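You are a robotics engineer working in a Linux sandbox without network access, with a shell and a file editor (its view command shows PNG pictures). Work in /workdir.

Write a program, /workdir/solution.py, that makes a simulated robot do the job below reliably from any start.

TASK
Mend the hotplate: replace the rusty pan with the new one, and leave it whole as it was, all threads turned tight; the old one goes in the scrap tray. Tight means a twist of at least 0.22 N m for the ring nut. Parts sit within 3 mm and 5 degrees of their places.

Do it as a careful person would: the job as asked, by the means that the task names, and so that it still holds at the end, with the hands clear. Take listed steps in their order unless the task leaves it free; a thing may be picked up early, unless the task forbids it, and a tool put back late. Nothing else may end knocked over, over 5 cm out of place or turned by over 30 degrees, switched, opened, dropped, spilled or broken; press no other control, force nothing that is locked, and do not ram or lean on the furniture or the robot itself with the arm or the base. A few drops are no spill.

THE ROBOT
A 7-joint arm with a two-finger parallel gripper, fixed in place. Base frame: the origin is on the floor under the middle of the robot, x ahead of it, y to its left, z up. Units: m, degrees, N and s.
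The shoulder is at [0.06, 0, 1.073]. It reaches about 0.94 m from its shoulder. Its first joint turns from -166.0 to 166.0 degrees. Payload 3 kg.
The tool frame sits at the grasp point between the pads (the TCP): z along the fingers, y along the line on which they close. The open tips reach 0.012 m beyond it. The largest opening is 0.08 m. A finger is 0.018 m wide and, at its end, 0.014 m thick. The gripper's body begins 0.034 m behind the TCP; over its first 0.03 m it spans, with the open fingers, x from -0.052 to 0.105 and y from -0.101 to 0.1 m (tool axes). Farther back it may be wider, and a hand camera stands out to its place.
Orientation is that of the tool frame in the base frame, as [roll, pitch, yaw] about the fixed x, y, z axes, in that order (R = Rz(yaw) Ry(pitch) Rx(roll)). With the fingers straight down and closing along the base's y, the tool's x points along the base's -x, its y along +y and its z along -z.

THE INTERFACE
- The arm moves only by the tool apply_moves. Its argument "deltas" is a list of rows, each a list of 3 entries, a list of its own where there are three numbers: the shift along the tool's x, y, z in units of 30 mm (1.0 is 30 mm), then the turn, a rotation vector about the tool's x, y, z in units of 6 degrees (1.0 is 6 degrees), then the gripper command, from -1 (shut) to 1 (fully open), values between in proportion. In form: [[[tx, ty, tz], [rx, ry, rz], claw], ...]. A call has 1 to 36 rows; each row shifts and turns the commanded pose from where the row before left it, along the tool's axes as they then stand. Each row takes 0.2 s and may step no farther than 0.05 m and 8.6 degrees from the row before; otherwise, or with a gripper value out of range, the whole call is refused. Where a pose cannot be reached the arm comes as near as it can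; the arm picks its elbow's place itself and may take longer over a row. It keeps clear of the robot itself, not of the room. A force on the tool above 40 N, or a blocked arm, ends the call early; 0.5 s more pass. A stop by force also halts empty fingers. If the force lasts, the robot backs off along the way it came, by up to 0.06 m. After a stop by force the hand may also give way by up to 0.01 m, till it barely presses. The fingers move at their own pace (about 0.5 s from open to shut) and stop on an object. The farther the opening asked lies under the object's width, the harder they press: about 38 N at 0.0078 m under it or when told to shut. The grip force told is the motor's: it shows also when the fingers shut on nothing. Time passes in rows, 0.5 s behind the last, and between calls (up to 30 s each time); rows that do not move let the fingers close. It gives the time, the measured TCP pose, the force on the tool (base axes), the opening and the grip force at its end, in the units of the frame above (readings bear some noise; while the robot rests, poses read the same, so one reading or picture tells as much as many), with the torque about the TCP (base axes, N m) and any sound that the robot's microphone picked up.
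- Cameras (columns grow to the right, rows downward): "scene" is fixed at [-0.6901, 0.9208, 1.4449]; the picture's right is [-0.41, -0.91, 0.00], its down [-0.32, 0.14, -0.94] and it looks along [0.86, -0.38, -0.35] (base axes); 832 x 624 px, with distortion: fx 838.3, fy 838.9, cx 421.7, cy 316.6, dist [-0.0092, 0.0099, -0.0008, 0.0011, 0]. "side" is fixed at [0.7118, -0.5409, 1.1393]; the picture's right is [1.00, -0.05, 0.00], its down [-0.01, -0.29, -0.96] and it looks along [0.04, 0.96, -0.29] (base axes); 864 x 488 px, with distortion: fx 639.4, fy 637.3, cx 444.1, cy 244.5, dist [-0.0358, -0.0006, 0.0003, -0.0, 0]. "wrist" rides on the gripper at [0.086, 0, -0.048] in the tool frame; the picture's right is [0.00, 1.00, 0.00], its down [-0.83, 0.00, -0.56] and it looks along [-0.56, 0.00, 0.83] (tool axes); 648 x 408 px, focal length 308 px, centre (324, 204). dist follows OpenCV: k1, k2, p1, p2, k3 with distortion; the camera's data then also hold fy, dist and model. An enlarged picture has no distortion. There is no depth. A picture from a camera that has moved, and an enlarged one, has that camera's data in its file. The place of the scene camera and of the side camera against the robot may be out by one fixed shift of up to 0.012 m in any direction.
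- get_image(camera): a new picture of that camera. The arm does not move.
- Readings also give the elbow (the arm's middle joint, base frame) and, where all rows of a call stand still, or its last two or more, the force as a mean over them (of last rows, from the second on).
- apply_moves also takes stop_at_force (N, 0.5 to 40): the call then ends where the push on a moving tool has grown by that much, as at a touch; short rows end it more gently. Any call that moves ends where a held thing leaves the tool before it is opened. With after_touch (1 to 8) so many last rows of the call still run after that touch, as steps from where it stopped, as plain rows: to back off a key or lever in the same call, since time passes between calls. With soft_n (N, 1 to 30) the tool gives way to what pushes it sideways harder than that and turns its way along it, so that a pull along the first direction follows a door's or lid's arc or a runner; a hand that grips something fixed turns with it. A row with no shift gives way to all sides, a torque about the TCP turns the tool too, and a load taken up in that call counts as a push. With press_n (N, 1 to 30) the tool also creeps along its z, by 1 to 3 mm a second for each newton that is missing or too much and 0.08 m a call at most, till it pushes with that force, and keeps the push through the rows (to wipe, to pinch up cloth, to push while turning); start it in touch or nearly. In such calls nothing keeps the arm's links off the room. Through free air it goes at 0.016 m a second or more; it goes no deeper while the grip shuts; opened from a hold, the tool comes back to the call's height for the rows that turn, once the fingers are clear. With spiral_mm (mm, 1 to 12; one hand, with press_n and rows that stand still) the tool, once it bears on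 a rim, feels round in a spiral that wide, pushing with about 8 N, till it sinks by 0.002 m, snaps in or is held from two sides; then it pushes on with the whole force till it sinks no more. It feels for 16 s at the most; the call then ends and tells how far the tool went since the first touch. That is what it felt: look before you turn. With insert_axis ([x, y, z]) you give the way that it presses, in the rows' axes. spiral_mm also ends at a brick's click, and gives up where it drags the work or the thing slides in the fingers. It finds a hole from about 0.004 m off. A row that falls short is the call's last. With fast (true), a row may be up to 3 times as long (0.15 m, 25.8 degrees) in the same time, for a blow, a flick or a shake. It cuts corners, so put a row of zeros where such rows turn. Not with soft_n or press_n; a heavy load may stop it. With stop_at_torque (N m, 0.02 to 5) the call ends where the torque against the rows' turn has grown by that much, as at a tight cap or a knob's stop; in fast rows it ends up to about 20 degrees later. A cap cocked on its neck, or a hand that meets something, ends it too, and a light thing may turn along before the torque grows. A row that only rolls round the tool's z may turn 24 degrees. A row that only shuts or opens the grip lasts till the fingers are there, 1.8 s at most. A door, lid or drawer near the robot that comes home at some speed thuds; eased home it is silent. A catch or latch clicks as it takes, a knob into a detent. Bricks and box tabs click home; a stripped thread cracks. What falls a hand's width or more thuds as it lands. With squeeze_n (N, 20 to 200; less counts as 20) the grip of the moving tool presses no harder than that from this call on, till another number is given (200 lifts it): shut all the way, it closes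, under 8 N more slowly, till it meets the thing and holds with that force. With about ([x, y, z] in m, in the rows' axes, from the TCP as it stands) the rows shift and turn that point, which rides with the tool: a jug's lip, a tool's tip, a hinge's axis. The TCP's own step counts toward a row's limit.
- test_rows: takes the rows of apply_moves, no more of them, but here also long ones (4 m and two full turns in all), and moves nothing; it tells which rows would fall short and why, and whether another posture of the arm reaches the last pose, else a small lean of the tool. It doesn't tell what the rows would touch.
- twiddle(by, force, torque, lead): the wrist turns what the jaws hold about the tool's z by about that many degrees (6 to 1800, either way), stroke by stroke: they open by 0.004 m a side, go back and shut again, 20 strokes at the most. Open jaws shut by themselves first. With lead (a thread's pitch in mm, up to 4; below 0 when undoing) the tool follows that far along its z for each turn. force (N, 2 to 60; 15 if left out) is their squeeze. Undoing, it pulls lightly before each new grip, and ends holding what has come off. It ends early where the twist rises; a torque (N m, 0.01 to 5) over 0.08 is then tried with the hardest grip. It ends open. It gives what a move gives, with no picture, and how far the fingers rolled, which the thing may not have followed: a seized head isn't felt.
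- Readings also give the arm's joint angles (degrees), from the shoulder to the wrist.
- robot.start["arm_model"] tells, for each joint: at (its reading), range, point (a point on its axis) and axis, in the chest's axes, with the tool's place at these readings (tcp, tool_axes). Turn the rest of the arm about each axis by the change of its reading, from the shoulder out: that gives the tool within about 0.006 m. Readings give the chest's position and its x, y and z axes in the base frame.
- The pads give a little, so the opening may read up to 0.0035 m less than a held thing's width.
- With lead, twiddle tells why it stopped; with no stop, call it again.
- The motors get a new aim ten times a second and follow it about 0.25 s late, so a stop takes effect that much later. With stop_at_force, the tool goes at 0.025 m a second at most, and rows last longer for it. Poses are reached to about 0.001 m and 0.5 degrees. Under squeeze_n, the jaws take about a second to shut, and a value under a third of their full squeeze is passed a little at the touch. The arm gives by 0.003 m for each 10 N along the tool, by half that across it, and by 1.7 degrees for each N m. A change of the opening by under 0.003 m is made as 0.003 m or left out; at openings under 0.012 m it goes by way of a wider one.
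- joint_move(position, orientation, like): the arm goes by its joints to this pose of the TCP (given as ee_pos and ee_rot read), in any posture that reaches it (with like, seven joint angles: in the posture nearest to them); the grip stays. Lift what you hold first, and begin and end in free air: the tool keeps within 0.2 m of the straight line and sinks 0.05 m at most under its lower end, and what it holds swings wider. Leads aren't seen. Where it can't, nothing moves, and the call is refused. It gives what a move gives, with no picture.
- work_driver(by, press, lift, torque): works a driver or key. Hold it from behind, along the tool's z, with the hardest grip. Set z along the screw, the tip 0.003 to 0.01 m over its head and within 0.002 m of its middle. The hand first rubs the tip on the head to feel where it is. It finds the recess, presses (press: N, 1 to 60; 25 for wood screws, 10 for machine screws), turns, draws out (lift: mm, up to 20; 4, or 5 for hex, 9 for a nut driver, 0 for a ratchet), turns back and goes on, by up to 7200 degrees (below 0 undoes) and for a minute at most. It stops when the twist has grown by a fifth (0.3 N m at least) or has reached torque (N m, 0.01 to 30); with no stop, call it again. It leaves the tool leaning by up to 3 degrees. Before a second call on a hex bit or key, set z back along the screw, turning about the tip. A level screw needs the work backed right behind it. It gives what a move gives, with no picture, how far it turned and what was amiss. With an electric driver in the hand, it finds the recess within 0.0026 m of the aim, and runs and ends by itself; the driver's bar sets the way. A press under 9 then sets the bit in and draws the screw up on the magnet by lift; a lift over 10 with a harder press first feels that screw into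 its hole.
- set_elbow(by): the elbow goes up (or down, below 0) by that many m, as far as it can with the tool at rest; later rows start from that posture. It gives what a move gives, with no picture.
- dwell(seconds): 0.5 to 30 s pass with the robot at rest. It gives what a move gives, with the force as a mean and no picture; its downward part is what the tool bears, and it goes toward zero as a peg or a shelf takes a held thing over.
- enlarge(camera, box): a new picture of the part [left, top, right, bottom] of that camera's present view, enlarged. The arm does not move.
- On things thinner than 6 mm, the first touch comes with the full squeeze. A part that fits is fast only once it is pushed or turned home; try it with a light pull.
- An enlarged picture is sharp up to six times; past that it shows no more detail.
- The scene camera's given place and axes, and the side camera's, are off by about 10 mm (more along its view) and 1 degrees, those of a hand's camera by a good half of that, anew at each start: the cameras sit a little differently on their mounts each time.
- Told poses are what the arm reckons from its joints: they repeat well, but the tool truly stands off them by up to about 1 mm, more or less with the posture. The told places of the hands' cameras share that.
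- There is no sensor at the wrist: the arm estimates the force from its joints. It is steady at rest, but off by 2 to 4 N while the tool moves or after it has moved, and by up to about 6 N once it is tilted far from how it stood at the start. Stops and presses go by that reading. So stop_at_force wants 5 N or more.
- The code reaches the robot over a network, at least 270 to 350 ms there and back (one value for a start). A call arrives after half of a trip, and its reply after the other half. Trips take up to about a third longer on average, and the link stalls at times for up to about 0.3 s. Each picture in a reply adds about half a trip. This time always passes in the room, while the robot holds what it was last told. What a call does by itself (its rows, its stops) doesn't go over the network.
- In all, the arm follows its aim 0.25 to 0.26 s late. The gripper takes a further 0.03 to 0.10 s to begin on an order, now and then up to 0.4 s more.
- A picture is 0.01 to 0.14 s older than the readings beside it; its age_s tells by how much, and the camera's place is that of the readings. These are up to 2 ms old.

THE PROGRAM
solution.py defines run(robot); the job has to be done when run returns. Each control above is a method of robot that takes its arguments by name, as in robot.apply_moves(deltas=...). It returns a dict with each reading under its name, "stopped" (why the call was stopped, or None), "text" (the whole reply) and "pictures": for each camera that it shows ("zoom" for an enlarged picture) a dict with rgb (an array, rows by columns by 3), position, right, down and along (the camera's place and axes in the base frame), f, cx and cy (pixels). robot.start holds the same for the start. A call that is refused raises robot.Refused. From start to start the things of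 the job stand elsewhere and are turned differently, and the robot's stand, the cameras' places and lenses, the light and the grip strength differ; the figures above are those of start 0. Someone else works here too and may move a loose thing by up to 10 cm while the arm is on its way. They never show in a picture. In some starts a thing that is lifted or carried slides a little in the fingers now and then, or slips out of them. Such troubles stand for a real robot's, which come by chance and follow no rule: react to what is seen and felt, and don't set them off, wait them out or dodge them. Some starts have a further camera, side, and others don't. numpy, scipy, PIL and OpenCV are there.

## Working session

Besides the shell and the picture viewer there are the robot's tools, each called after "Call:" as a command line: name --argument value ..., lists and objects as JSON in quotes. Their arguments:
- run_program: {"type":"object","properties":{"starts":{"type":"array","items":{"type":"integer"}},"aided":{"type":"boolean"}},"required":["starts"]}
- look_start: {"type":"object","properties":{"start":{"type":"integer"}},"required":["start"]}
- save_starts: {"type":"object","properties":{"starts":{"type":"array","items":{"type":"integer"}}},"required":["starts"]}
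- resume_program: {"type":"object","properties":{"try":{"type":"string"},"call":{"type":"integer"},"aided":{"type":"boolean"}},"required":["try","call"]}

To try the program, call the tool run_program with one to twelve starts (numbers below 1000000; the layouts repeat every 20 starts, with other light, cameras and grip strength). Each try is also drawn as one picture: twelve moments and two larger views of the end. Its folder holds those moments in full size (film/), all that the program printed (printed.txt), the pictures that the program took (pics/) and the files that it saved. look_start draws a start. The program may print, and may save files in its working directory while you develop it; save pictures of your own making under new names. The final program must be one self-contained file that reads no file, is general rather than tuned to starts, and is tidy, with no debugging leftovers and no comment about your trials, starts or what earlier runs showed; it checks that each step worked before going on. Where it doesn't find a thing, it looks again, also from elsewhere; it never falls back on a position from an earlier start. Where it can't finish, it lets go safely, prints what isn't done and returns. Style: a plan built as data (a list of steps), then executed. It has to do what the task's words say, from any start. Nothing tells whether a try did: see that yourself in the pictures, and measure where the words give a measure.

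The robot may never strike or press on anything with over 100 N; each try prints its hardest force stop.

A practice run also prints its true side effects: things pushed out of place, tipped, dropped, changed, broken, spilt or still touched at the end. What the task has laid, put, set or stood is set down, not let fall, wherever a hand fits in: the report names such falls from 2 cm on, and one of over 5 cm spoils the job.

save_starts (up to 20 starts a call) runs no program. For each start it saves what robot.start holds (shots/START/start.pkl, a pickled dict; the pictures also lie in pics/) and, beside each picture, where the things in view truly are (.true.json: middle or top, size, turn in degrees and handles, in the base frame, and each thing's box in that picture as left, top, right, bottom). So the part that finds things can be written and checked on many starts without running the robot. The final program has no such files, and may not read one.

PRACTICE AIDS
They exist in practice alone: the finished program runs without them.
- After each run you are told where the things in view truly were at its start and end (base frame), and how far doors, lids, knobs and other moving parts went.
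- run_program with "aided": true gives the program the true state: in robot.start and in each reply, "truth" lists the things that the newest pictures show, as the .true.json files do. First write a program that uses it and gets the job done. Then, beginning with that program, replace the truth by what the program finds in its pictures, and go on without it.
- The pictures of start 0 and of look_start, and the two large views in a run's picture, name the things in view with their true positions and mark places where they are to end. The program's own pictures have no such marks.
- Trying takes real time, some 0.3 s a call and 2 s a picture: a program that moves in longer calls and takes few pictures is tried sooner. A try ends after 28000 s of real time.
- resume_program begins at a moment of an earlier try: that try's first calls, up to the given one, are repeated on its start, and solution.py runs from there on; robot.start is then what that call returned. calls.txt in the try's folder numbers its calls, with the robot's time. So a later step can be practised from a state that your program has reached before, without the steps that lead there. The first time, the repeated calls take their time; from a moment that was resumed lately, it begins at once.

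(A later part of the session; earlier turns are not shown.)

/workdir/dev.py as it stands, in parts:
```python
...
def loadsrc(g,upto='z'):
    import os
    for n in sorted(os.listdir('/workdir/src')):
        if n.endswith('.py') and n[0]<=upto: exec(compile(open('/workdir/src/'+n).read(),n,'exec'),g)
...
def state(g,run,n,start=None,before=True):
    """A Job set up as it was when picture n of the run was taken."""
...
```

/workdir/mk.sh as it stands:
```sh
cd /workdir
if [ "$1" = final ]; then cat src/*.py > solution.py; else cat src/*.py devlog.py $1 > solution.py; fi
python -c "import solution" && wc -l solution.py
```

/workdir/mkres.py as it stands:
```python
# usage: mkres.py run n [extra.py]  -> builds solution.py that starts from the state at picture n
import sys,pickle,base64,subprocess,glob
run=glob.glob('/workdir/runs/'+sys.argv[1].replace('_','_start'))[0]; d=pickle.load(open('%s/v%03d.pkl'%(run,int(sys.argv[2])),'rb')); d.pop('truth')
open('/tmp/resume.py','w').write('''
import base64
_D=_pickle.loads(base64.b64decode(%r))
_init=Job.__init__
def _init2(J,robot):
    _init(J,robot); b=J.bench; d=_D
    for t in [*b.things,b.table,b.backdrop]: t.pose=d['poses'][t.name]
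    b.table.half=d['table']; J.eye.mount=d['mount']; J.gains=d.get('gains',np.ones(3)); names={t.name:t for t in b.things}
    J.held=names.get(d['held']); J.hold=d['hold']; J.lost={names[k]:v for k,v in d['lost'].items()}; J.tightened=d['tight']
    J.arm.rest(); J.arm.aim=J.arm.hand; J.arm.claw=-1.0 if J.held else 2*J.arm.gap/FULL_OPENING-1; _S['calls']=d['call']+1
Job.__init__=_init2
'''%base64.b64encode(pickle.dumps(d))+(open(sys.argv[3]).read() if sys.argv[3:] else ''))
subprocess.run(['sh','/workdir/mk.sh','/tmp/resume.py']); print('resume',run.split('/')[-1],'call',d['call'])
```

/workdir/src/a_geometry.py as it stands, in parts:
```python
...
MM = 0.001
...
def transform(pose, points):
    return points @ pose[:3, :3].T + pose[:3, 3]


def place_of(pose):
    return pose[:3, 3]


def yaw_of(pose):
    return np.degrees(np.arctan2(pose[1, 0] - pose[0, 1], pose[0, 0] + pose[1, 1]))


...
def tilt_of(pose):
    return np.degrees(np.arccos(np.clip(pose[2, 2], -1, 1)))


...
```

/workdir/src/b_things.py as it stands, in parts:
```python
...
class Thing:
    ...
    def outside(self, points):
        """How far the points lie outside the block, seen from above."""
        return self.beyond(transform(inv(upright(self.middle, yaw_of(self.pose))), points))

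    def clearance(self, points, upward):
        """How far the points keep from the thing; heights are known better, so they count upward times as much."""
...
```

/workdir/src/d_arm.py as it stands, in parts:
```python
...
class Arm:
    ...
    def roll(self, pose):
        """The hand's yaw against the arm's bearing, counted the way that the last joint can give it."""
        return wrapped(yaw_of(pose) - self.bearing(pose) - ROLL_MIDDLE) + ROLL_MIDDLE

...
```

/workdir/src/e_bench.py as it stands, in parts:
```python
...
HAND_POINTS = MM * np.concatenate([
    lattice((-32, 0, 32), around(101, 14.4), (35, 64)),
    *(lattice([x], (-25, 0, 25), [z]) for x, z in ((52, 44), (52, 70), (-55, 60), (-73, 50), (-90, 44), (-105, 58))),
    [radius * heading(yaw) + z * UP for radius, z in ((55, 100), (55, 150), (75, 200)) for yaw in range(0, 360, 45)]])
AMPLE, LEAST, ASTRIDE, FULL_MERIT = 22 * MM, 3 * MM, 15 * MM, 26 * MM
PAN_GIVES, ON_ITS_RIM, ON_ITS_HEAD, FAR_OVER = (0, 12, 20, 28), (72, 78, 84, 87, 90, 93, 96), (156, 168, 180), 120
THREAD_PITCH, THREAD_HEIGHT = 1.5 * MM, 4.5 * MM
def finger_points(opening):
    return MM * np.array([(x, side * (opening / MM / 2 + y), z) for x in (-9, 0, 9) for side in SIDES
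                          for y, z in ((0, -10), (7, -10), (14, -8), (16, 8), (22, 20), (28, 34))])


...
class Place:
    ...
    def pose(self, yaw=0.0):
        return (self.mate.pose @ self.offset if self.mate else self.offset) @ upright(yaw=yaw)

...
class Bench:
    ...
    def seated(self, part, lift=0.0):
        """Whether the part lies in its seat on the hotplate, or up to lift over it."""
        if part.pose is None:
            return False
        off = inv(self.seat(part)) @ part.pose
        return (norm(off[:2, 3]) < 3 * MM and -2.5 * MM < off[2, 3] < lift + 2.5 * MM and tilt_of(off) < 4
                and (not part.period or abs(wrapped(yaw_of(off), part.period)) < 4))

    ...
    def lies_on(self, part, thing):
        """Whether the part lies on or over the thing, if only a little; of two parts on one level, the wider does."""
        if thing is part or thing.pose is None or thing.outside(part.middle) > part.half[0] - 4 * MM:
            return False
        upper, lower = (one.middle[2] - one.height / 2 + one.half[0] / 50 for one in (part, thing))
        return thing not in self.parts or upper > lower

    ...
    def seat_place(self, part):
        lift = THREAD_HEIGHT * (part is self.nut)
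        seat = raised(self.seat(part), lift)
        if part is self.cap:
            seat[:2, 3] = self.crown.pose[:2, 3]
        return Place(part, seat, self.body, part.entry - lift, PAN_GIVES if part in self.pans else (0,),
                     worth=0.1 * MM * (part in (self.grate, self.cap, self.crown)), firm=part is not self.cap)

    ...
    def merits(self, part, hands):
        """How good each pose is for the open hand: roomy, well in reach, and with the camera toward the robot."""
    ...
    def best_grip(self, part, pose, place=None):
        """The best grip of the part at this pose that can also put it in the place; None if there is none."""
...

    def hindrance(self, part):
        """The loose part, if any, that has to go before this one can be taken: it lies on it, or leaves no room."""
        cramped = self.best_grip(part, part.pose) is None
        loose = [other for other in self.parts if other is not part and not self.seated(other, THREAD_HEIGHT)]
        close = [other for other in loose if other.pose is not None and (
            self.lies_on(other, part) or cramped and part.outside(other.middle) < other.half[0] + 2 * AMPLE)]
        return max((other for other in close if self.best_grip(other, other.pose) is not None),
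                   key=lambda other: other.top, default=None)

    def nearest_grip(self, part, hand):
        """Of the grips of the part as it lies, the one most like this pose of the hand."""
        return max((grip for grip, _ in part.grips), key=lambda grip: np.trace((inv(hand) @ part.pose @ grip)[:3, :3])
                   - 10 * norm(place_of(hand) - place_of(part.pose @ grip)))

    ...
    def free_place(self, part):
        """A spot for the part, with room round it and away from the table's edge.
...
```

View /workdir/runs/076_start411/film.png

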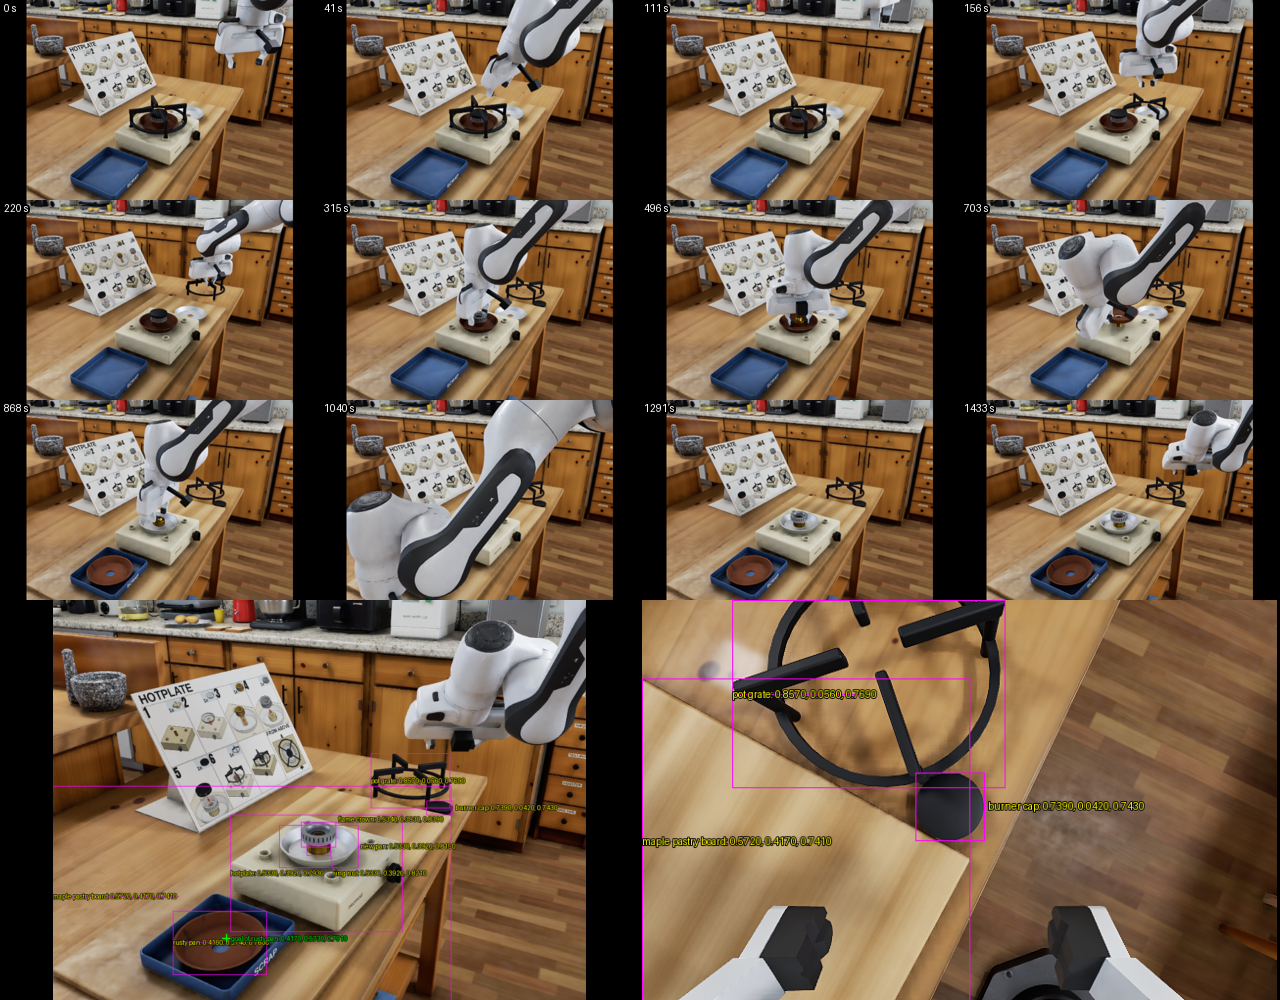

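```bash
cd /workdir && cat dev.py && sed -n 1,128p src/b_things.py && grep -n -A12 "1073\|1082\|v7[34] " runs/076_start411/log.txt | head -50
```

```text
import pickle,glob,sys,time
import numpy as np, cv2
from scipy.spatial.transform import Rotation
def source(names):
    return ''.join(open('/workdir/src/'+n).read() for n in names)
def loadsrc(g,upto='z'):
    import os
    for n in sorted(os.listdir('/workdir/src')):
        if n.endswith('.py') and n[0]<=upto: exec(compile(open('/workdir/src/'+n).read(),n,'exec'),g)
def rdir(i): return '/workdir/runs/%s_start%d'%('010' if i<10 else '011',i)
def load(f): return pickle.load(open(f,'rb'))
FLIP=np.diag([-1.,1,-1,1])
def handof(d):
    T=np.eye(4); T[:3,:3]=Rotation.from_euler('xyz',d['ee_rot'],degrees=True).as_matrix(); T[:3,3]=d['ee_pos']; return T@FLIP
def camof(d):
    T=np.eye(4); T[:3,:3]=np.array([d['right'],d['down'],d['along']]).T; T[:3,3]=d['position']
    u,_,v=np.linalg.svd(T[:3,:3]); T[:3,:3]=u@v; return T
NOM=np.eye(4); NOM[:3,:3]=Rotation.from_euler('xyz',[-34.25,0,90],degrees=True).as_matrix(); NOM[:3,3]=[0.086,0,-0.0475]; NOM=FLIP@NOM
def truth(i):
    T={}
    for f in glob.glob(rdir(i)+'/*.pkl'):
        for t in load(f)['truth'] or []:
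            if 'centre' in t: T[t['name']]=t
    return T
def draw(g,eye,view,which=None,scale=2,reach=2):
    im=cv2.resize(np.uint8(view.image[:,:,::-1].clip(0,255)),None,fx=scale,fy=scale,interpolation=cv2.INTER_CUBIC)
    sc=eye.scene(view)
    for t in which or sc:
        if t not in sc: continue
        for loc,px,n,s in eye.matches(view,t,reach):
            p0=view.project(g['transform'](sc[t],loc)); o=np.linalg.norm(px-p0,axis=1)
            for p,oo,ss in zip(p0,o,s):
                col=(0,255,0) if oo<0.4*reach and ss>0.15 else (0,255,255) if oo<0.7*reach and ss>0.15 else (0,0,255)
                cv2.circle(im,tuple(np.int32(((p+0.5)*scale-0.5)*16)),18,col,-1,cv2.LINE_AA,4)
    return im
def montage(ims,cols,out,w=None):
    h0,w0=ims[0].shape[:2]
    ims=[cv2.resize(i,(w or w0,int(h0*(w or w0)/w0)),interpolation=cv2.INTER_AREA) for i in ims]
    while len(ims)%cols: ims.append(np.zeros_like(ims[0]))
    cv2.imwrite(out,np.vstack([np.hstack(ims[i:i+cols]) for i in range(0,len(ims),cols)]))
class FakeRobot:
    def __init__(s,i): s.start=load('/workdir/shots/%d/start.pkl'%i)
def true_pose(g,t):
    return g['upright']((t['centre'][0],t['centre'][1],t['foot_top_z'][0]),t['yaw'])
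def state(g,run,n,start=None,before=True):
    """A Job set up as it was when picture n of the run was taken."""
    d=load('%s/v%03d.pkl'%(run,n)); d['rgb']=cv2.imread('%s/v%03d.png'%(run,n))[:,:,::-1]
    J=g['Job'](FakeRobot(int(run.split('start')[1])%20)); b=J.bench
    for t in [*b.things,b.table,b.backdrop]: t.pose=d['poses'][t.name]
    b.table.half=d['table']; J.eye.mount=d['mount']; names={t.name:t for t in b.things}
    J.held=names.get(d['held']); J.hold=d['hold']; J.lost={names[k]:v for k,v in d['lost'].items()}
    J.view=g['View'](d,d['hand'],d['gap'],[(J.held,J.hold)]*bool(J.held),d.get('gains',1.0)); J.gains=d.get('gains',np.ones(3)); J.arm.hand=J.arm.aim=d['hand']; J.arm.gap=d['gap']
    return J,d,names
def crop(g,J,thing,size=70,scale=4,which=None,view=None,bare=False):
    v=view or J.view; im=draw(g,J.eye,v,which or [thing],scale) if not bare else cv2.resize(np.uint8(v.image[:,:,::-1].clip(0,255)),None,fx=scale,fy=scale,interpolation=cv2.INTER_CUBIC)
    c=v.project(g['transform'](J.eye.scene(v)[thing],thing.height/2*g['UP']))*scale
    return cv2.getRectSubPix(im,(2*size*scale,2*size*scale),tuple(map(float,c)))


# ------------------------------------------------------------------------------------------ things

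# A colour is made of shades; a shade is a range each for log(red / green), log(blue / green) and the brightness.
DARK = (((-0.25, 0.2), (-0.25, 0.3), (0, 90)),)
DARK_ON_WOOD = (*DARK, ((-0.25, 0.36), (-0.5, 0.3), (0, 65)))
STEEL = (((-0.2, 0.1), (-0.13, 0.22), (70, 400)),)
DULL_STEEL = (*STEEL, ((-0.2, 0.26), (-0.28, 0.22), (40, 120)))
CREAM = (((-0.08, 0.11), (-0.28, 0.02), (70, 400)),)
RUST = (((0.37, 0.9), (-0.6, 0.0), (15, 200)),)
BRASS = (((-0.1, 1.2), (-3.0, -0.62), (25, 400)), ((-0.15, 0.08), (-3.0, -0.1), (170, 400)))
BLUE = (((-1.2, -0.15), (0.2, 1.2), (25, 400)),)
WOOD = (((0.03, 0.36), (-0.62, -0.13), (110, 400)),)
FINGER_WHITE = np.array([194, 198, 204])


class Thing:
    """Something on the bench; its pose is None till it is found.

    Its bulk is a block of this size with rounded corners, in mm. A hollow one has only a wall and a floor,
    and may flare toward its rim. period is the turn after which it looks the same; round things have none.
    tilts are the ways of lying that can be told apart.
    """

    waist, tilts = None, (0,)

    def __init__(self, name, size, corner=0.0, shape=None, colour=None, period=None, wall=None, flare=0.0):
        self.name, self.shape, self.colour, self.period, self.pose = name, shape, colour, period, None
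        self.half, self.height, self.corner = MM * np.array(size[:2]) / 2, MM * size[2], MM * corner
        self.wall, self.flare = wall and MM * wall, flare

    @property
    def middle(self):
        return transform(self.pose, self.height / 2 * UP)

    @property
    def top(self):
        return self.middle[2] + self.height / 2 * abs(self.pose[2, 2]) + self.half[0] * norm(self.pose[2, :2])

    @property
    def floor(self):
        """The height at which another thing rests on or in this one."""
        return self.pose[2, 3] + self.wall if self.wall else self.top

    def lowest(self, pose):
        """The height of the thing's lowest point, were it at this pose."""
        return transform(pose, self.shape.points)[:, 2].min()

    def turned_like(self, pose, other):
        """Of the poses in which the thing looks as it does in this one, the one most like the other."""
        yaw = yaw_of(inv(pose) @ other)
        return pose @ upright(yaw=yaw - wrapped(yaw, self.period) if self.period else yaw)

    def beyond(self, local):
        excess = abs(local[..., :2]) - self.half + self.corner
        return norm(np.maximum(excess, 0), axis=-1) + np.minimum(excess.max(axis=-1), 0) - self.corner

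    def outside(self, points):
        """How far the points lie outside the block, seen from above."""
        return self.beyond(transform(inv(upright(self.middle, yaw_of(self.pose))), points))

    def clearance(self, points, upward):
        """How far the points keep from the thing; heights are known better, so they count upward times as much."""
        local = transform(inv(self.pose), points)
        under_rim = self.height - local[..., 2]
        sideways = self.beyond(local) + self.flare * np.clip(under_rim, 0, self.height)
        if self.wall:
            sideways = np.maximum(sideways, np.minimum(-sideways - self.wall, upward * (local[..., 2] - self.wall)))
        return np.maximum(sideways, upward * np.maximum(-under_rim, -local[..., 2]))


class Part(Thing):
    """A thing that the hand moves.

    seat is its height in mm over the hotplate's foot, and entry the length of its way down into that seat.
    grips are poses of the hand in its frame, each with a bonus. width is the opening in mm that holds it,
    and opening the one that takes it in. A part with a waist has much the same outline when it is turned
    over at that height; a reversible one works either way up.
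    """

    def __init__(self, name, diameter, height, shape, colour, seat, entry, grips, width, opening,
                 waist=None, reversible=False, **build):
        super().__init__(name, (diameter, diameter, height), diameter / 2, shape, colour, **build)
        self.seat, self.entry, self.width, self.opening = MM * seat, MM * entry, MM * width, MM * opening
        self.grips, self.wide, self.waist = grips, diameter > 2 * opening, waist and MM * waist
        self.tilts = (0, 15, 30, 45, 60, 90) if reversible else (0, 15, 30, 45, 60, 90, 180)


WALL_SLANT, TURNING_LEAN = 36.0, 48
WALL_PINCH = frame((0, 0, -7.5 * MM))
LEAN_WORTH = 0.6 * MM


def round_grips(band, rise):
    """Grips across a round part's band at this height, the TCP standing rise mm back from it.

    The hand leans about the line between its pads, or takes a shallow hold, only where it has to.
    """
    return [(upright(band * MM * UP, yaw) @ frame(turn=(0, lean, 0)) @ frame((rise + more) * MM * UP),
             -2 * LEAN_WORTH * abs(lean) - 2 * MM * more)
            for lean in around(108, 12) for more in (0, 4 * np.cos(np.radians(2 * lean))) for yaw in range(0, 360, 15)]


def overturned_grips(height):
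    """Grips across a round part that lies upside down; the farther the hand leans, the farther it can turn it."""
    return [(overturned(height * MM / 2) @ upright(16.5 * MM * UP, yaw) @ frame(turn=(0, lean, 0)),
             LEAN_WORTH * (abs(lean) / 2 - 360))
            for lean in (-30, -12, 0, 12, 24, TURNING_LEAN) for yaw in range(0, 360, 15)]


def wall_grips():
    """Pinches of a pan's slanting wall, the hand leaning outward; the nearer to the slant the better."""
    wall = MM * np.array([58.6, 0, 14.5])
    return [(upright(yaw=yaw) @ frame(wall, (0, lean, 0)) @ upright(yaw=side) @ inv(WALL_PINCH), LEAN_WORTH * lean)
            for lean in (31, 22, 14, 6) for yaw in range(0, 360, 15) for side in (90, -90)]


def arm_grips():
    """Grips of the grate by one of its four arms, near the middle."""
    return [(upright(yaw=yaw) @ frame(MM * np.array([-36, 0, 62.5]), (0, lean, 0)) @ upright(yaw=side),
             -2 * LEAN_WORTH * abs(lean) - 15 * MM * (side != 0))
            for lean in around(24, 12) for yaw in QUARTERS for side in (0, 180)]


def given(hold, angle):
    """The hold of a part after it has swung by this angle in the fingers, toward lying square to them."""
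    return turned(hold, min(angle, tilt_of(hold)) * unit(np.cross(hold[:3, 2], UP)), place_of(WALL_PINCH))
145:1072.7   v73 glance tray 0.98/1.00 hotplate 0.91/0.95 grate 0.92/1.00 cap 0.93/0.95 crown 0.90/0.91 nut 0.00/0.15 pan 0.91/1.00 pan 0.98/0.82
146-1072.7 STEP[447] fit burner cap
147:1082.5   v74 follow burner cap score 0.96 shown 0.89 at [738.8  42.5 742.7] tilt 0.0 ERR [-0.2  0.5 -0.3]
148:1090.7   v74 LOSE burner cap
149-1090.7 TROUBLE in close_in the fingers met something on their way to the burner cap
150-1111.3   v77 examine burner cap True flat 0.95 at [738.5  42.5 743. ] tilt 0.0 ERR [-0.5  0.5 -0. ] cpu 1
151-1118.3   v78 glance tray 0.97/1.00 hotplate 0.92/0.95 grate 0.94/1.00 cap 0.94/0.95 crown 0.92/0.91 nut 0.00/0.15 pan 0.91/1.00 pan 0.98/0.82
152-1118.3 STEP[470] fit burner cap
153-1128.9   v79 follow burner cap score 0.97 shown 0.90 at [738.9  42.2 742.8] tilt 0.0 ERR [-0.1  0.2 -0.2]
154-1136.8   v79 LOSE burner cap
155-1136.8 TROUBLE in close_in the fingers met something on their way to the burner cap
156-1160.2   v82 examine burner cap True flat 0.94 at [738.5  42.2 742.9] tilt 0.0 ERR [-0.5  0.2 -0.1] cpu 1
157-1167.2   elbow 103 -> 80 [ 10.  -33.4  22.1 130.9  12.2  80.6 -12.7] moved [ 0.4  0.  -0.1]
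158-1168.5   v83 glance tray 0.98/1.00 hotplate 0.93/0.95 grate 0.94/0.99 cap 0.93/0.95 crown 0.90/0.91 nut 0.00/0.15 pan 0.91/1.00 pan 0.98/0.82
159-1168.5 STEP[493] fit burner cap
160-1178.0   v84 follow burner cap score 0.96 shown 0.89 at [738.8  42.1 742.6] tilt 0.0 ERR [-0.2  0.1 -0.4]
```

```bash
cd /workdir && cat > t45.py <<'E'
from dev import *
g={}; loadsrc(g); globals().update(g)
np.set_printoptions(precision=1,suppress=True)
J,d,names=state(g,'runs/076_start411',74)
b=J.bench; part=b.cap
print('board',place_of(b.board.pose)/MM,yaw_of(b.board.pose), d['truth'].get('maple pastry board'))
print('outside board',b.board.outside(part.middle)/MM,'outside grate',b.grate.outside(part.middle)/MM)
for k in range(9):
    grip=b.best_grip(part,part.pose,b.seat_place(part)); h=part.pose@grip
    body,fing=transform(h,HAND_POINTS),transform(h,finger_points(part.opening))
    print(k,'yaw %.0f tilt %.0f roll %.0f'%(yaw_of(h),tilt_of(h),J.arm.roll(h)),'z',h[2,3]/MM,'merit',b.merits(part,[h])/MM,{t.name:(round(t.clearance(body,2).min()/MM,1),round(t.clearance(fing,10).min()/MM,1)) for t in (b.board,b.grate,b.table)})
    b.bumps.append(h)
E
python t45.py; sed -n 420,460p runs/076_start411/calls.txt | cut -c1-200
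```

```text
board [568.  414.8 735.1] -47.96736730197098 {'name': 'maple pastry board', 'centre': [0.572, 0.417, 0.741], 'size': [0.72, 0.33, 0.012], 'yaw': -48.0, 'tilt': 0, 'foot_top_z': [0.735, 0.747]}
outside board 30.80112498883225 outside grate 25.439244078059268
0 yaw -20 tilt 24 roll -23 z 752.3244165972011 merit [-20.1] {'board': (np.float64(17.6), np.float64(0.6)), 'pot grate': (np.float64(1.3), np.float64(4.4)), 'table': (np.float64(41.6), np.float64(44.0))}
1 yaw 160 tilt 24 roll 157 z 752.3244165972011 merit [-22.8] {'board': (np.float64(48.3), np.float64(0.6)), 'pot grate': (np.float64(1.3), np.float64(4.4)), 'table': (np.float64(72.3), np.float64(44.0))}
2 yaw -20 tilt 24 roll -23 z 752.3244165972011 merit [-20.1] {'board': (np.float64(17.6), np.float64(0.6)), 'pot grate': (np.float64(1.3), np.float64(4.4)), 'table': (np.float64(41.6), np.float64(44.0))}
3 yaw 160 tilt 24 roll 157 z 752.3244165972011 merit [-22.8] {'board': (np.float64(48.3), np.float64(0.6)), 'pot grate': (np.float64(1.3), np.float64(4.4)), 'table': (np.float64(72.3), np.float64(44.0))}
4 yaw -20 tilt 24 roll -23 z 752.3244165972011 merit [-20.1] {'board': (np.float64(17.6), np.float64(0.6)), 'pot grate': (np.float64(1.3), np.float64(4.4)), 'table': (np.float64(41.6), np.float64(44.0))}
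5 yaw 160 tilt 24 roll 157 z 752.3244165972011 merit [-22.8] {'board': (np.float64(48.3), np.float64(0.6)), 'pot grate': (np.float64(1.3), np.float64(4.4)), 'table': (np.float64(72.3), np.float64(44.0))}
6 yaw -20 tilt 24 roll -23 z 752.3244165972011 merit [-20.1] {'board': (np.float64(17.6), np.float64(0.6)), 'pot grate': (np.float64(1.3), np.float64(4.4)), 'table': (np.float64(41.6), np.float64(44.0))}
7 yaw 160 tilt 24 roll 157 z 752.3244165972011 merit [-22.8] {'board': (np.float64(48.3), np.float64(0.6)), 'pot grate': (np.float64(1.3), np.float64(4.4)), 'table': (np.float64(72.3), np.float64(44.0))}
8 yaw -20 tilt 24 roll -23 z 752.3244165972011 merit [-20.1] {'board': (np.float64(17.6), np.float64(0.6)), 'pot grate': (np.float64(1.3), np.float64(4.4)), 'table': (np.float64(41.6), np.float64(44.0))}
420 1021.2 s dwell
421 1021.6 s get_image
422 1023.5 s apply_moves
423 1028.5 s apply_moves
424 1029.9 s dwell
425 1030.3 s get_image
426 1033.2 s apply_moves
427 1035.0 s apply_moves
428 1036.8 s apply_moves
429 1039.1 s apply_moves
430 1040.2 s apply_moves
431 1048.3 s apply_moves
432 1050.5 s apply_moves
433 1051.6 s apply_moves
434 1053.0 s dwell
435 1053.4 s get_image
436 1055.8 s apply_moves
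437 1057.3 s apply_moves
438 1059.8 s apply_moves
439 1061.0 s apply_moves
440 1062.7 s apply_moves
441 1064.0 s apply_moves
442 1065.3 s dwell
443 1065.8 s get_image
444 1067.9 s dwell
445 1071.4 s apply_moves
446 1072.7 s dwell
447 1073.1 s get_image
448 1075.4 s apply_moves
449 1080.1 s apply_moves
450 1081.1 s apply_moves
451 1082.5 s dwell
452 1082.8 s get_image
453 1085.9 s apply_moves
454 1087.7 s apply_moves
455 1089.3 s apply_moves
456 1090.7 s apply_moves
457 1092.0 s dwell
458 1093.8 s apply_moves
459 1098.0 s apply_moves
460 1099.4 s dwell
```

View /workdir/runs/076_start411/v074.png

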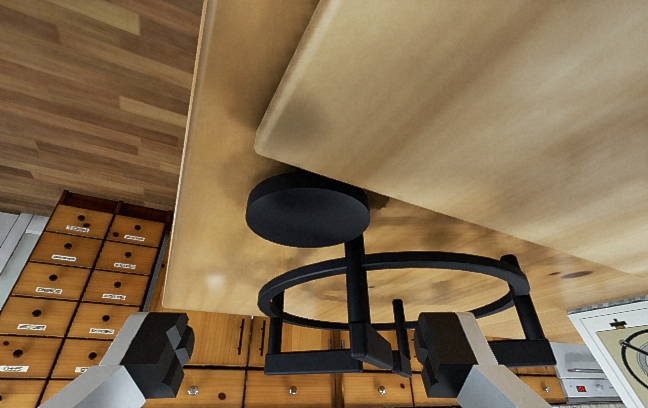

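```bash
cd /workdir && cat ed.py && python - <<'E'
from ed import *
s=open('src/e_bench.py').read()
a=s.index('    def hindrance(self, part):'); z=s.index('    def nearest_grip(')
s=s[:a]+'''    def shortfall(self, part):
        """How much merit the hand lacks in the part's best grip."""
        grip = self.best_grip(part, part.pose)
        return NO_GRIP if grip is None else max(-self.merits(part, [part.pose @ grip])[0], 0)

    def cramps(self, other, part):
        """Whether the hand is short of room to take the part because the other one is close by."""
        if part.outside(other.middle) > other.half[0] + 2 * AMPLE:
            return False
        shortfall, pose = self.shortfall(part), other.pose
        other.pose = None
        gain = shortfall - self.shortfall(part)
        other.pose = pose
        return shortfall == NO_GRIP or gain > LEAST

    def hindrance(self, part):
        """The loose part, if any, that has to go before this one can be taken: it lies on it, or cramps it."""
        loose = [other for other in self.parts
                 if other is not part and other.pose is not None and not self.seated(other, THREAD_HEIGHT)]
        close = [other for other in loose if self.lies_on(other, part) or self.cramps(other, part)]
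        return max((other for other in close if self.shortfall(other) < NO_GRIP),
                   key=lambda other: other.top, default=None)

'''+s[z:]
s=s.replace("AMPLE, LEAST, ASTRIDE, FULL_MERIT = 22 * MM, 3 * MM, 15 * MM, 26 * MM","AMPLE, LEAST, ASTRIDE, FULL_MERIT, NO_GRIP = 22 * MM, 3 * MM, 15 * MM, 26 * MM, 1.0")
open('src/e_bench.py','w').write(s)
E
cat > t46.py <<'E'
from dev import *
g={}; loadsrc(g); globals().update(g)
J,d,names=state(g,'runs/076_start411',74)
b=J.bench; t=time.time(); h=b.hindrance(b.cap); print(h and h.name,time.time()-t, b.shortfall(b.cap))
p=b.free_place(b.grate); print(place_of(p.pose()),place_of(b.grate.pose)); b.grate.pose=p.pose(); print(b.shortfall(b.cap), b.hindrance(b.cap))
E
python t46.py
```

```text
def sub(p,old,new):
    s=open(p).read(); assert s.count(old)==1,(p,old,s.count(old)); open(p,'w').write(s.replace(old,new))
def between(p,a,b,new):
    s=open(p).read(); i=s.index(a); j=s.index(b,i) if b else len(s); open(p,'w').write(s[:i]+new+s[j:])
A,S,T,V,D,B,L,G=['/workdir/src/'+n+'.py' for n in 'a_geometry b_shapes b_things c_vision d_arm e_bench f_look g_job'.split()]
pot grate 0.23076581954956055 0.020142211289492354
[0.68199218 0.22889238 0.74712375] [0.85606719 0.05600956 0.73491032]
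0 None
```

```bash
cd /workdir && python mkres.py 076_411 73
```

```text
1795 solution.py
resume 076_start411 call 447
```

Call:
resume_program --try "076_start411" --call 447 --aided true

```text
start 411: the program ran to its end; ended at 1229 s after 84 calls; force stops 0; side effects: none; picture: runs/077_start411/film.png
truly, at the start (base frame, m): hotplate middle [0.535, 0.393, 0.793], turned -49.0 degrees; new pan middle [0.673, 0.226, 0.756], turned 108.0 degrees; flame crown middle [0.536, 0.394, 0.839], turned -49.0 degrees; burner cap middle [0.536, 0.394, 0.85], turned -49.0 degrees; pot grate middle [0.536, 0.394, 0.844], turned -49.0 degrees; ring nut middle [0.536, 0.394, 0.821], turned -49.0 degrees; rusty pan middle [0.536, 0.394, 0.819], turned -49.0 degrees; scrap tray top [0.417, 0.573, 0.751], turned -48.0 degrees; maple pastry board middle [0.572, 0.417, 0.741], turned -48.0 degrees
truly, at the end (base frame, m): hotplate middle [0.533, 0.392, 0.793], turned -51.0 degrees; new pan middle [0.533, 0.392, 0.819], turned -173.0 degrees; flame crown middle [0.534, 0.393, 0.839], turned -47.0 degrees; burner cap middle [0.534, 0.392, 0.85], turned 8.0 degrees; pot grate middle [0.533, 0.392, 0.844], turned -51.0 degrees; ring nut middle [0.533, 0.392, 0.821], turned -71.0 degrees; rusty pan middle [0.416, 0.574, 0.76], turned -5.0 degrees; scrap tray top [0.417, 0.573, 0.751], turned -48.0 degrees
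The hotplate is mended.
```

```bash
cd /workdir && ./mk.sh piles.py
```

```text
1804 solution.py
```

Call:
run_program --starts '[414,415,416,417,418,419,420,421,422,423,424,425]' --aided true

```text
start 414: the program ran to its end; ended at 1085 s after 479 calls; force stops 0; side effects: none; picture: runs/078_start414/film.png
truly, at the start (base frame, m): hotplate middle [0.73, 0.377, 0.793], turned -52.0 degrees; new pan middle [0.862, 0.22, 0.756], turned 58.0 degrees; flame crown middle [0.731, 0.378, 0.839], turned -52.0 degrees; burner cap middle [0.731, 0.378, 0.85], turned -52.0 degrees; pot grate middle [0.731, 0.378, 0.844], turned -52.0 degrees; ring nut middle [0.731, 0.378, 0.821], turned -52.0 degrees; rusty pan middle [0.731, 0.378, 0.819], turned -52.0 degrees; scrap tray top [0.551, 0.498, 0.751], turned -47.0 degrees; scrap tray middle [0.551, 0.498, 0.759], turned -47.0 degrees
truly, at the end (base frame, m): hotplate middle [0.729, 0.377, 0.793], turned -52.0 degrees; new pan middle [0.73, 0.378, 0.819], turned -38.0 degrees; flame crown middle [0.731, 0.378, 0.839], turned -53.0 degrees; burner cap middle [0.731, 0.378, 0.85], turned 63.0 degrees; pot grate middle [0.731, 0.378, 0.844], turned -52.0 degrees; ring nut middle [0.73, 0.378, 0.821], turned -29.0 degrees; rusty pan middle [0.551, 0.498, 0.76], turned -61.0 degrees; scrap tray top [0.551, 0.498, 0.751], turned -47.0 degrees
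Trouble: dropped on purpose.
Trouble: dropped on purpose.
Trouble: dropped on purpose.
The hotplate is mended.

start 415: the program ran to its end; ended at 1162 s after 533 calls; force stops 0; side effects: none; picture: runs/078_start415/film.png
truly, at the start (base frame, m): hotplate middle [0.585, 0.411, 0.793], turned -44.0 degrees; new pan middle [0.68, 0.24, 0.756], turned -44.0 degrees; flame crown middle [0.585, 0.412, 0.839], turned -44.0 degrees; burner cap middle [0.585, 0.412, 0.85], turned -44.0 degrees; pot grate middle [0.585, 0.412, 0.844], turned -44.0 degrees; ring nut middle [0.585, 0.412, 0.821], turned -44.0 degrees; rusty pan middle [0.585, 0.412, 0.819], turned -44.0 degrees; scrap tray top [0.376, 0.523, 0.751], turned -44.0 degrees; scrap tray middle [0.376, 0.523, 0.759], turned -44.0 degrees; maple pastry board middle [0.542, 0.378, 0.741], turned -44.0 degrees
truly, at the end (base frame, m): hotplate middle [0.583, 0.411, 0.793], turned -44.0 degrees; new pan middle [0.584, 0.412, 0.819], turned -14.0 degrees; flame crown middle [0.584, 0.412, 0.839], turned -45.0 degrees; burner cap middle [0.583, 0.412, 0.85], turned -141.0 degrees; pot grate middle [0.584, 0.412, 0.844], turned -44.0 degrees; ring nut middle [0.584, 0.412, 0.821], turned -8.0 degrees; rusty pan middle [0.375, 0.523, 0.76], turned -2.0 degrees; scrap tray top [0.376, 0.523, 0.751], turned -44.0 degrees
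Trouble: dropped on purpose.
Trouble: dropped on purpose.
Trouble: dropped on purpose.
The hotplate is mended.

start 416: the program ran to its end; ended at 1320 s after 574 calls; force stops 0; side effects: none; picture: runs/078_start416/film.png
truly, at the start (base frame, m): hotplate middle [0.66, 0.322, 0.793], turned -43.0 degrees; new pan middle [0.782, 0.133, 0.756], turned -57.0 degrees; flame crown middle [0.661, 0.323, 0.839], turned -43.0 degrees; burner cap middle [0.661, 0.323, 0.85], turned -43.0 degrees; pot grate middle [0.661, 0.323, 0.844], turned -43.0 degrees; ring nut middle [0.661, 0.323, 0.821], turned -43.0 degrees; rusty pan middle [0.661, 0.323, 0.819], turned -43.0 degrees; scrap tray top [0.472, 0.428, 0.751], turned -46.0 degrees; scrap tray middle [0.472, 0.428, 0.759], turned -46.0 degrees
truly, at the end (base frame, m): hotplate middle [0.66, 0.321, 0.793], turned -43.0 degrees; new pan middle [0.66, 0.322, 0.819], turned -36.0 degrees; flame crown middle [0.66, 0.323, 0.839], turned -56.0 degrees; burner cap middle [0.66, 0.323, 0.85], turned -43.0 degrees; pot grate middle [0.661, 0.322, 0.844], turned -43.0 degrees; ring nut middle [0.66, 0.322, 0.821], turned 58.0 degrees; rusty pan middle [0.471, 0.428, 0.76], turned -79.0 degrees; scrap tray top [0.472, 0.428, 0.751], turned -46.0 degrees
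Trouble: dropped on purpose.
Trouble: dropped on purpose.
Trouble: dropped on purpose.
The hotplate is mended.

start 417: the program ran to its end; ended at 1165 s after 476 calls; force stops 0; side effects: none; picture: runs/078_start417/film.png
truly, at the start (base frame, m): hotplate middle [0.695, 0.394, 0.793], turned -44.0 degrees; new pan middle [0.79, 0.192, 0.756], turned -77.0 degrees; flame crown middle [0.696, 0.395, 0.839], turned -44.0 degrees; burner cap middle [0.696, 0.395, 0.85], turned -44.0 degrees; pot grate middle [0.696, 0.395, 0.844], turned -44.0 degrees; ring nut middle [0.696, 0.395, 0.821], turned -44.0 degrees; rusty pan middle [0.696, 0.395, 0.819], turned -44.0 degrees; scrap tray top [0.506, 0.515, 0.751], turned -43.0 degrees; scrap tray middle [0.506, 0.515, 0.759], turned -43.0 degrees
truly, at the end (base frame, m): hotplate middle [0.695, 0.393, 0.793], turned -44.0 degrees; new pan middle [0.696, 0.395, 0.819], turned 7.0 degrees; flame crown middle [0.696, 0.394, 0.839], turned 21.0 degrees; burner cap middle [0.312, 0.619, 0.743], turned -62.0 degrees; pot grate middle [0.873, 0.098, 0.775], turned 58.0 degrees; ring nut middle [0.696, 0.394, 0.821], turned -35.0 degrees; rusty pan middle [0.505, 0.514, 0.76], turned 2.0 degrees; scrap tray top [0.506, 0.515, 0.751], turned -43.0 degrees; scrap tray middle [0.506, 0.515, 0.759], turned -43.0 degrees
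Trouble: dropped on purpose.
Trouble: dropped on purpose.
Trouble: dropped on purpose.
Trouble: the flame crown is not where it should be.
Trouble: the hand has no room to put the burner cap down.
Trouble: the hand has no room to put the burner cap down.
Trouble: the hand has no room to put the burner cap down.
Trouble: the hand has no room to put the burner cap down.
Trouble: the hand has no room to put the burner cap down.
Trouble: the hand has no room to put the burner cap down.
Trouble: the hand has no room to put the burner cap down.
Trouble: the hand has no room to put the burner cap down.
Not done: fit the burner cap; fit the pot grate.

start 418: the program ran to its end; ended at 1366 s after 589 calls; force stops 0; side effects: none; picture: runs/078_start418/film.png
truly, at the start (base frame, m): hotplate middle [0.652, 0.402, 0.793], turned -45.0 degrees; new pan middle [0.743, 0.229, 0.756], turned -48.0 degrees; flame crown middle [0.653, 0.403, 0.839], turned -45.0 degrees; burner cap middle [0.653, 0.403, 0.85], turned -45.0 degrees; pot grate middle [0.653, 0.403, 0.844], turned -45.0 degrees; ring nut middle [0.653, 0.403, 0.821], turned -45.0 degrees; rusty pan middle [0.653, 0.403, 0.819], turned -45.0 degrees; scrap tray top [0.459, 0.532, 0.751], turned -48.0 degrees
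truly, at the end (base frame, m): hotplate middle [0.651, 0.402, 0.793], turned -44.0 degrees; new pan middle [0.652, 0.403, 0.819], turned -10.0 degrees; flame crown middle [0.651, 0.403, 0.839], turned -52.0 degrees; burner cap middle [0.651, 0.402, 0.85], turned 105.0 degrees; pot grate middle [0.652, 0.402, 0.844], turned -45.0 degrees; ring nut middle [0.652, 0.402, 0.821], turned -25.0 degrees; rusty pan middle [0.458, 0.532, 0.76], turned 0.0 degrees; scrap tray top [0.459, 0.532, 0.751], turned -48.0 degrees
Trouble: the load slipped out on the way.
Trouble: dropped on purpose.
Trouble: dropped on purpose.
Trouble: dropped on purpose.
Trouble: the burner cap is not where it should be.
Trouble: the load slipped out on the way.
The hotplate is mended.

start 419: the program ran to its end; ended at 1137 s after 466 calls; force stops 0; side effects: none; picture: runs/078_start419/film.png
truly, at the start (base frame, m): hotplate middle [0.446, 0.41, 0.793], turned -42.0 degrees; new pan middle [0.581, 0.275, 0.756], turned 131.0 degrees; flame crown middle [0.446, 0.411, 0.839], turned -42.0 degrees; burner cap middle [0.446, 0.411, 0.85], turned -42.0 degrees; pot grate middle [0.446, 0.411, 0.844], turned -42.0 degrees; ring nut middle [0.446, 0.411, 0.821], turned -42.0 degrees; rusty pan middle [0.446, 0.411, 0.819], turned -42.0 degrees; scrap tray top [0.326, 0.589, 0.751], turned -44.0 degrees; maple pastry board middle [0.49, 0.442, 0.741], turned -44.0 degrees; scrap tray middle [0.326, 0.589, 0.759], turned -44.0 degrees
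truly, at the end (base frame, m): hotplate middle [0.444, 0.409, 0.793], turned -43.0 degrees; new pan middle [0.445, 0.41, 0.819], turned 51.0 degrees; flame crown middle [0.445, 0.41, 0.839], turned -43.0 degrees; burner cap middle [0.444, 0.411, 0.85], turned -42.0 degrees; pot grate middle [0.446, 0.41, 0.844], turned -43.0 degrees; ring nut middle [0.445, 0.41, 0.821], turned 53.0 degrees; rusty pan middle [0.326, 0.589, 0.76], turned 107.0 degrees; scrap tray top [0.326, 0.589, 0.751], turned -44.0 degrees
Trouble: the ring nut did not come up with the fingers.
Trouble: dropped on purpose.
The hotplate is mended.

start 420: the program ran to its end; ended at 1216 s after 521 calls; force stops 0; side effects: none; picture: runs/078_start420/film.png
truly, at the start (base frame, m): hotplate middle [0.669, 0.31, 0.793], turned -49.0 degrees; new pan middle [0.817, 0.157, 0.756], turned -93.0 degrees; flame crown middle [0.67, 0.311, 0.839], turned -49.0 degrees; burner cap middle [0.67, 0.311, 0.85], turned -49.0 degrees; pot grate middle [0.67, 0.311, 0.844], turned -49.0 degrees; ring nut middle [0.67, 0.311, 0.821], turned -49.0 degrees; rusty pan middle [0.67, 0.311, 0.819], turned -49.0 degrees; scrap tray top [0.562, 0.497, 0.751], turned -48.0 degrees; scrap tray middle [0.562, 0.497, 0.759], turned -48.0 degrees
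truly, at the end (base frame, m): hotplate middle [0.667, 0.309, 0.793], turned -49.0 degrees; new pan middle [0.668, 0.311, 0.819], turned 175.0 degrees; flame crown middle [0.667, 0.31, 0.839], turned -51.0 degrees; burner cap middle [0.668, 0.31, 0.85], turned -46.0 degrees; pot grate middle [0.667, 0.311, 0.844], turned -49.0 degrees; ring nut middle [0.667, 0.31, 0.821], turned -25.0 degrees; rusty pan middle [0.562, 0.498, 0.76], turned 9.0 degrees; scrap tray top [0.562, 0.498, 0.751], turned -48.0 degrees
Trouble: dropped on purpose.
Trouble: dropped on purpose.
Trouble: dropped on purpose.
Trouble: the load slipped out on the way.
The hotplate is mended.

start 421: the program ran to its end; ended at 1132 s after 512 calls; force stops 0; side effects: none; picture: runs/078_start421/film.png
truly, at the start (base frame, m): hotplate middle [0.536, 0.332, 0.793], turned -45.0 degrees; new pan middle [0.604, 0.136, 0.756], turned 141.0 degrees; flame crown middle [0.537, 0.333, 0.839], turned -45.0 degrees; burner cap middle [0.537, 0.333, 0.85], turned -45.0 degrees; pot grate middle [0.537, 0.333, 0.844], turned -45.0 degrees; ring nut middle [0.537, 0.333, 0.821], turned -45.0 degrees; rusty pan middle [0.537, 0.333, 0.819], turned -45.0 degrees; scrap tray top [0.352, 0.464, 0.751], turned -45.0 degrees
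truly, at the end (base frame, m): hotplate middle [0.534, 0.331, 0.793], turned -45.0 degrees; new pan middle [0.535, 0.332, 0.819], turned 88.0 degrees; flame crown middle [0.535, 0.332, 0.839], turned -44.0 degrees; burner cap middle [0.535, 0.332, 0.85], turned -44.0 degrees; pot grate middle [0.535, 0.332, 0.844], turned -45.0 degrees; ring nut middle [0.535, 0.332, 0.821], turned -1.0 degrees; rusty pan middle [0.352, 0.464, 0.76], turned 51.0 degrees; scrap tray top [0.352, 0.464, 0.751], turned -45.0 degrees
Trouble: dropped on purpose.
Trouble: dropped on purpose.
Trouble: the ring nut is not where it should be.
Trouble: dropped on purpose.
The hotplate is mended.

start 422: the program ran to its end; ended at 2696 s after 1039 calls; force stops 0; side effects: none; picture: runs/078_start422/film.png
truly, at the start (base frame, m): hotplate middle [0.569, 0.302, 0.793], turned -43.0 degrees; new pan middle [0.706, 0.136, 0.756], turned -43.0 degrees; flame crown middle [0.57, 0.303, 0.839], turned -43.0 degrees; burner cap middle [0.57, 0.303, 0.85], turned -43.0 degrees; pot grate middle [0.57, 0.303, 0.844], turned -43.0 degrees; ring nut middle [0.57, 0.303, 0.821], turned -43.0 degrees; rusty pan middle [0.57, 0.303, 0.819], turned -43.0 degrees; scrap tray top [0.427, 0.464, 0.751], turned -46.0 degrees; maple pastry board middle [0.587, 0.313, 0.741], turned -46.0 degrees
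truly, at the end (base frame, m): hotplate middle [0.568, 0.302, 0.793], turned -43.0 degrees; new pan middle [0.293, 0.619, 0.812], turned -43.0 degrees; flame crown middle [0.788, 0.214, 0.757], turned -60.0 degrees; burner cap middle [0.723, 0.024, 0.755], turned -120.0 degrees; pot grate middle [0.251, 0.626, 0.769], turned 45.0 degrees; ring nut middle [0.834, 0.212, 0.766], turned 88.0 degrees; rusty pan middle [0.427, 0.464, 0.76], turned 11.0 degrees; scrap tray top [0.426, 0.464, 0.751], turned -46.0 degrees; scrap tray middle [0.426, 0.464, 0.759], turned -46.0 degrees
Trouble: dropped on purpose.
Trouble: dropped on purpose.
Trouble: the arm did not get where it was sent.
Trouble: the new pan is nowhere to be seen.
Trouble: the new pan is nowhere to be seen.
Trouble: the new pan is nowhere to be seen.
Trouble: the new pan is nowhere to be seen.
Trouble: the new pan is nowhere to be seen.
Trouble: the new pan is nowhere to be seen.
Trouble: the new pan is nowhere to be seen.
Trouble: the new pan is nowhere to be seen.
Not done: fit the new pan; put the ring nut on its thread; tighten the ring nut; fit the flame crown; fit the burner cap; fit the pot grate.

start 423: the program ran to its end; ended at 1154 s after 499 calls; force stops 0; side effects: none; picture: runs/078_start423/film.png
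truly, at the start (base frame, m): hotplate middle [0.503, 0.362, 0.793], turned -52.0 degrees; new pan middle [0.675, 0.257, 0.756], turned -44.0 degrees; flame crown middle [0.504, 0.362, 0.839], turned -52.0 degrees; burner cap middle [0.504, 0.362, 0.85], turned -52.0 degrees; pot grate middle [0.504, 0.362, 0.844], turned -52.0 degrees; ring nut middle [0.504, 0.362, 0.821], turned -52.0 degrees; rusty pan middle [0.504, 0.362, 0.819], turned -52.0 degrees; scrap tray top [0.374, 0.542, 0.751], turned -44.0 degrees; scrap tray middle [0.374, 0.542, 0.759], turned -44.0 degrees; maple pastry board middle [0.538, 0.396, 0.741], turned -44.0 degrees
truly, at the end (base frame, m): hotplate middle [0.502, 0.361, 0.793], turned -52.0 degrees; new pan middle [0.503, 0.362, 0.819], turned -29.0 degrees; flame crown middle [0.503, 0.361, 0.839], turned -71.0 degrees; burner cap middle [0.503, 0.361, 0.85], turned -52.0 degrees; pot grate middle [0.503, 0.361, 0.844], turned -52.0 degrees; ring nut middle [0.502, 0.362, 0.821], turned -97.0 degrees; rusty pan middle [0.373, 0.543, 0.76], turned -47.0 degrees; scrap tray top [0.374, 0.543, 0.751], turned -44.0 degrees
Trouble: dropped on purpose.
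Trouble: dropped on purpose.
Trouble: dropped on purpose.
The hotplate is mended.

start 424: the program ran to its end; ended at 3855 s after 1342 calls; force stops 0; side effects: hob grate on the floor; picture: runs/078_start424/film.png
truly, at the start (base frame, m): hotplate middle [0.631, 0.349, 0.793], turned -43.0 degrees; new pan middle [0.814, 0.232, 0.756], turned -39.0 degrees; flame crown middle [0.632, 0.349, 0.839], turned -43.0 degrees; burner cap middle [0.632, 0.349, 0.85], turned -43.0 degrees; pot grate middle [0.632, 0.349, 0.844], turned -43.0 degrees; ring nut middle [0.632, 0.349, 0.821], turned -43.0 degrees; rusty pan middle [0.632, 0.349, 0.819], turned -43.0 degrees; scrap tray top [0.439, 0.454, 0.751], turned -44.0 degrees; scrap tray middle [0.439, 0.454, 0.759], turned -44.0 degrees
truly, at the end (base frame, m): hotplate middle [0.631, 0.349, 0.793], turned -43.0 degrees; new pan middle [0.814, 0.232, 0.756], turned -39.0 degrees; flame crown middle [0.629, 0.104, 0.757], turned -26.0 degrees; burner cap middle [0.704, 0.163, 0.755], turned 59.0 degrees; pot grate middle [0.473, -0.937, 0.034], turned 86.0 degrees; ring nut middle [0.632, 0.349, 0.821], turned -43.0 degrees; rusty pan middle [0.632, 0.349, 0.819], turned -43.0 degrees; scrap tray top [0.439, 0.456, 0.751], turned -44.0 degrees
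Trouble: dropped on purpose.
Trouble: the load slipped out on the way.
Trouble: dropped on purpose.
Trouble: something near the hand has been moved.
Trouble: something near the hand has been moved.
Trouble: the flame crown is nowhere to be seen.
Trouble: the load slipped out on the way.
Trouble: the pot grate is nowhere to be seen.
Trouble: the pot grate is nowhere to be seen.
Trouble: the pot grate is nowhere to be seen.
Trouble: the pot grate is nowhere to be seen.
Trouble: the pot grate is nowhere to be seen.
Trouble: the pot grate is nowhere to be seen.
Trouble: the pot grate is nowhere to be seen.
Trouble: the pot grate is nowhere to be seen.
Not done: take off the flame crown; undo the ring nut; put the rusty pan in the scrap tray; fit the new pan; put the ring nut on its thread; tighten the ring nut; fit the flame crown; fit the burner cap; fit the pot grate.

start 425: the program ran to its end; ended at 2944 s after 1084 calls; force stops 0; side effects: none; picture: runs/078_start425/film.png
truly, at the start (base frame, m): hotplate middle [0.656, 0.342, 0.793], turned -48.0 degrees; new pan middle [0.77, 0.177, 0.756], turned 130.0 degrees; flame crown middle [0.657, 0.343, 0.839], turned -48.0 degrees; burner cap middle [0.657, 0.343, 0.85], turned -48.0 degrees; pot grate middle [0.657, 0.343, 0.844], turned -48.0 degrees; ring nut middle [0.657, 0.343, 0.821], turned -48.0 degrees; rusty pan middle [0.657, 0.343, 0.819], turned -48.0 degrees; scrap tray top [0.528, 0.527, 0.751], turned -47.0 degrees
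truly, at the end (base frame, m): hotplate middle [0.656, 0.342, 0.793], turned -48.0 degrees; new pan middle [0.434, 0.659, 0.821], turned 130.0 degrees; flame crown middle [0.811, 0.074, 0.757], turned -89.0 degrees; burner cap middle [0.284, 0.582, 0.743], turned 0.0 degrees; pot grate middle [0.427, 0.694, 0.775], turned 45.0 degrees; ring nut middle [0.44, 0.449, 0.755], turned 15.0 degrees; rusty pan middle [0.527, 0.527, 0.76], turned -55.0 degrees; scrap tray top [0.528, 0.527, 0.751], turned -47.0 degrees; scrap tray middle [0.528, 0.527, 0.759], turned -47.0 degrees
Trouble: dropped on purpose.
Trouble: dropped on purpose.
Trouble: dropped on purpose.
Trouble: the new pan is nowhere to be seen.
Trouble: the new pan is nowhere to be seen.
Trouble: the new pan is nowhere to be seen.
Trouble: the new pan is nowhere to be seen.
Trouble: the new pan is nowhere to be seen.
Trouble: the new pan is nowhere to be seen.
Trouble: the new pan is nowhere to be seen.
Trouble: the new pan is nowhere to be seen.
Not done: fit the new pan; put the ring nut on its thread; tighten the ring nut; fit the flame crown; fit the burner cap; fit the pot grate.
```

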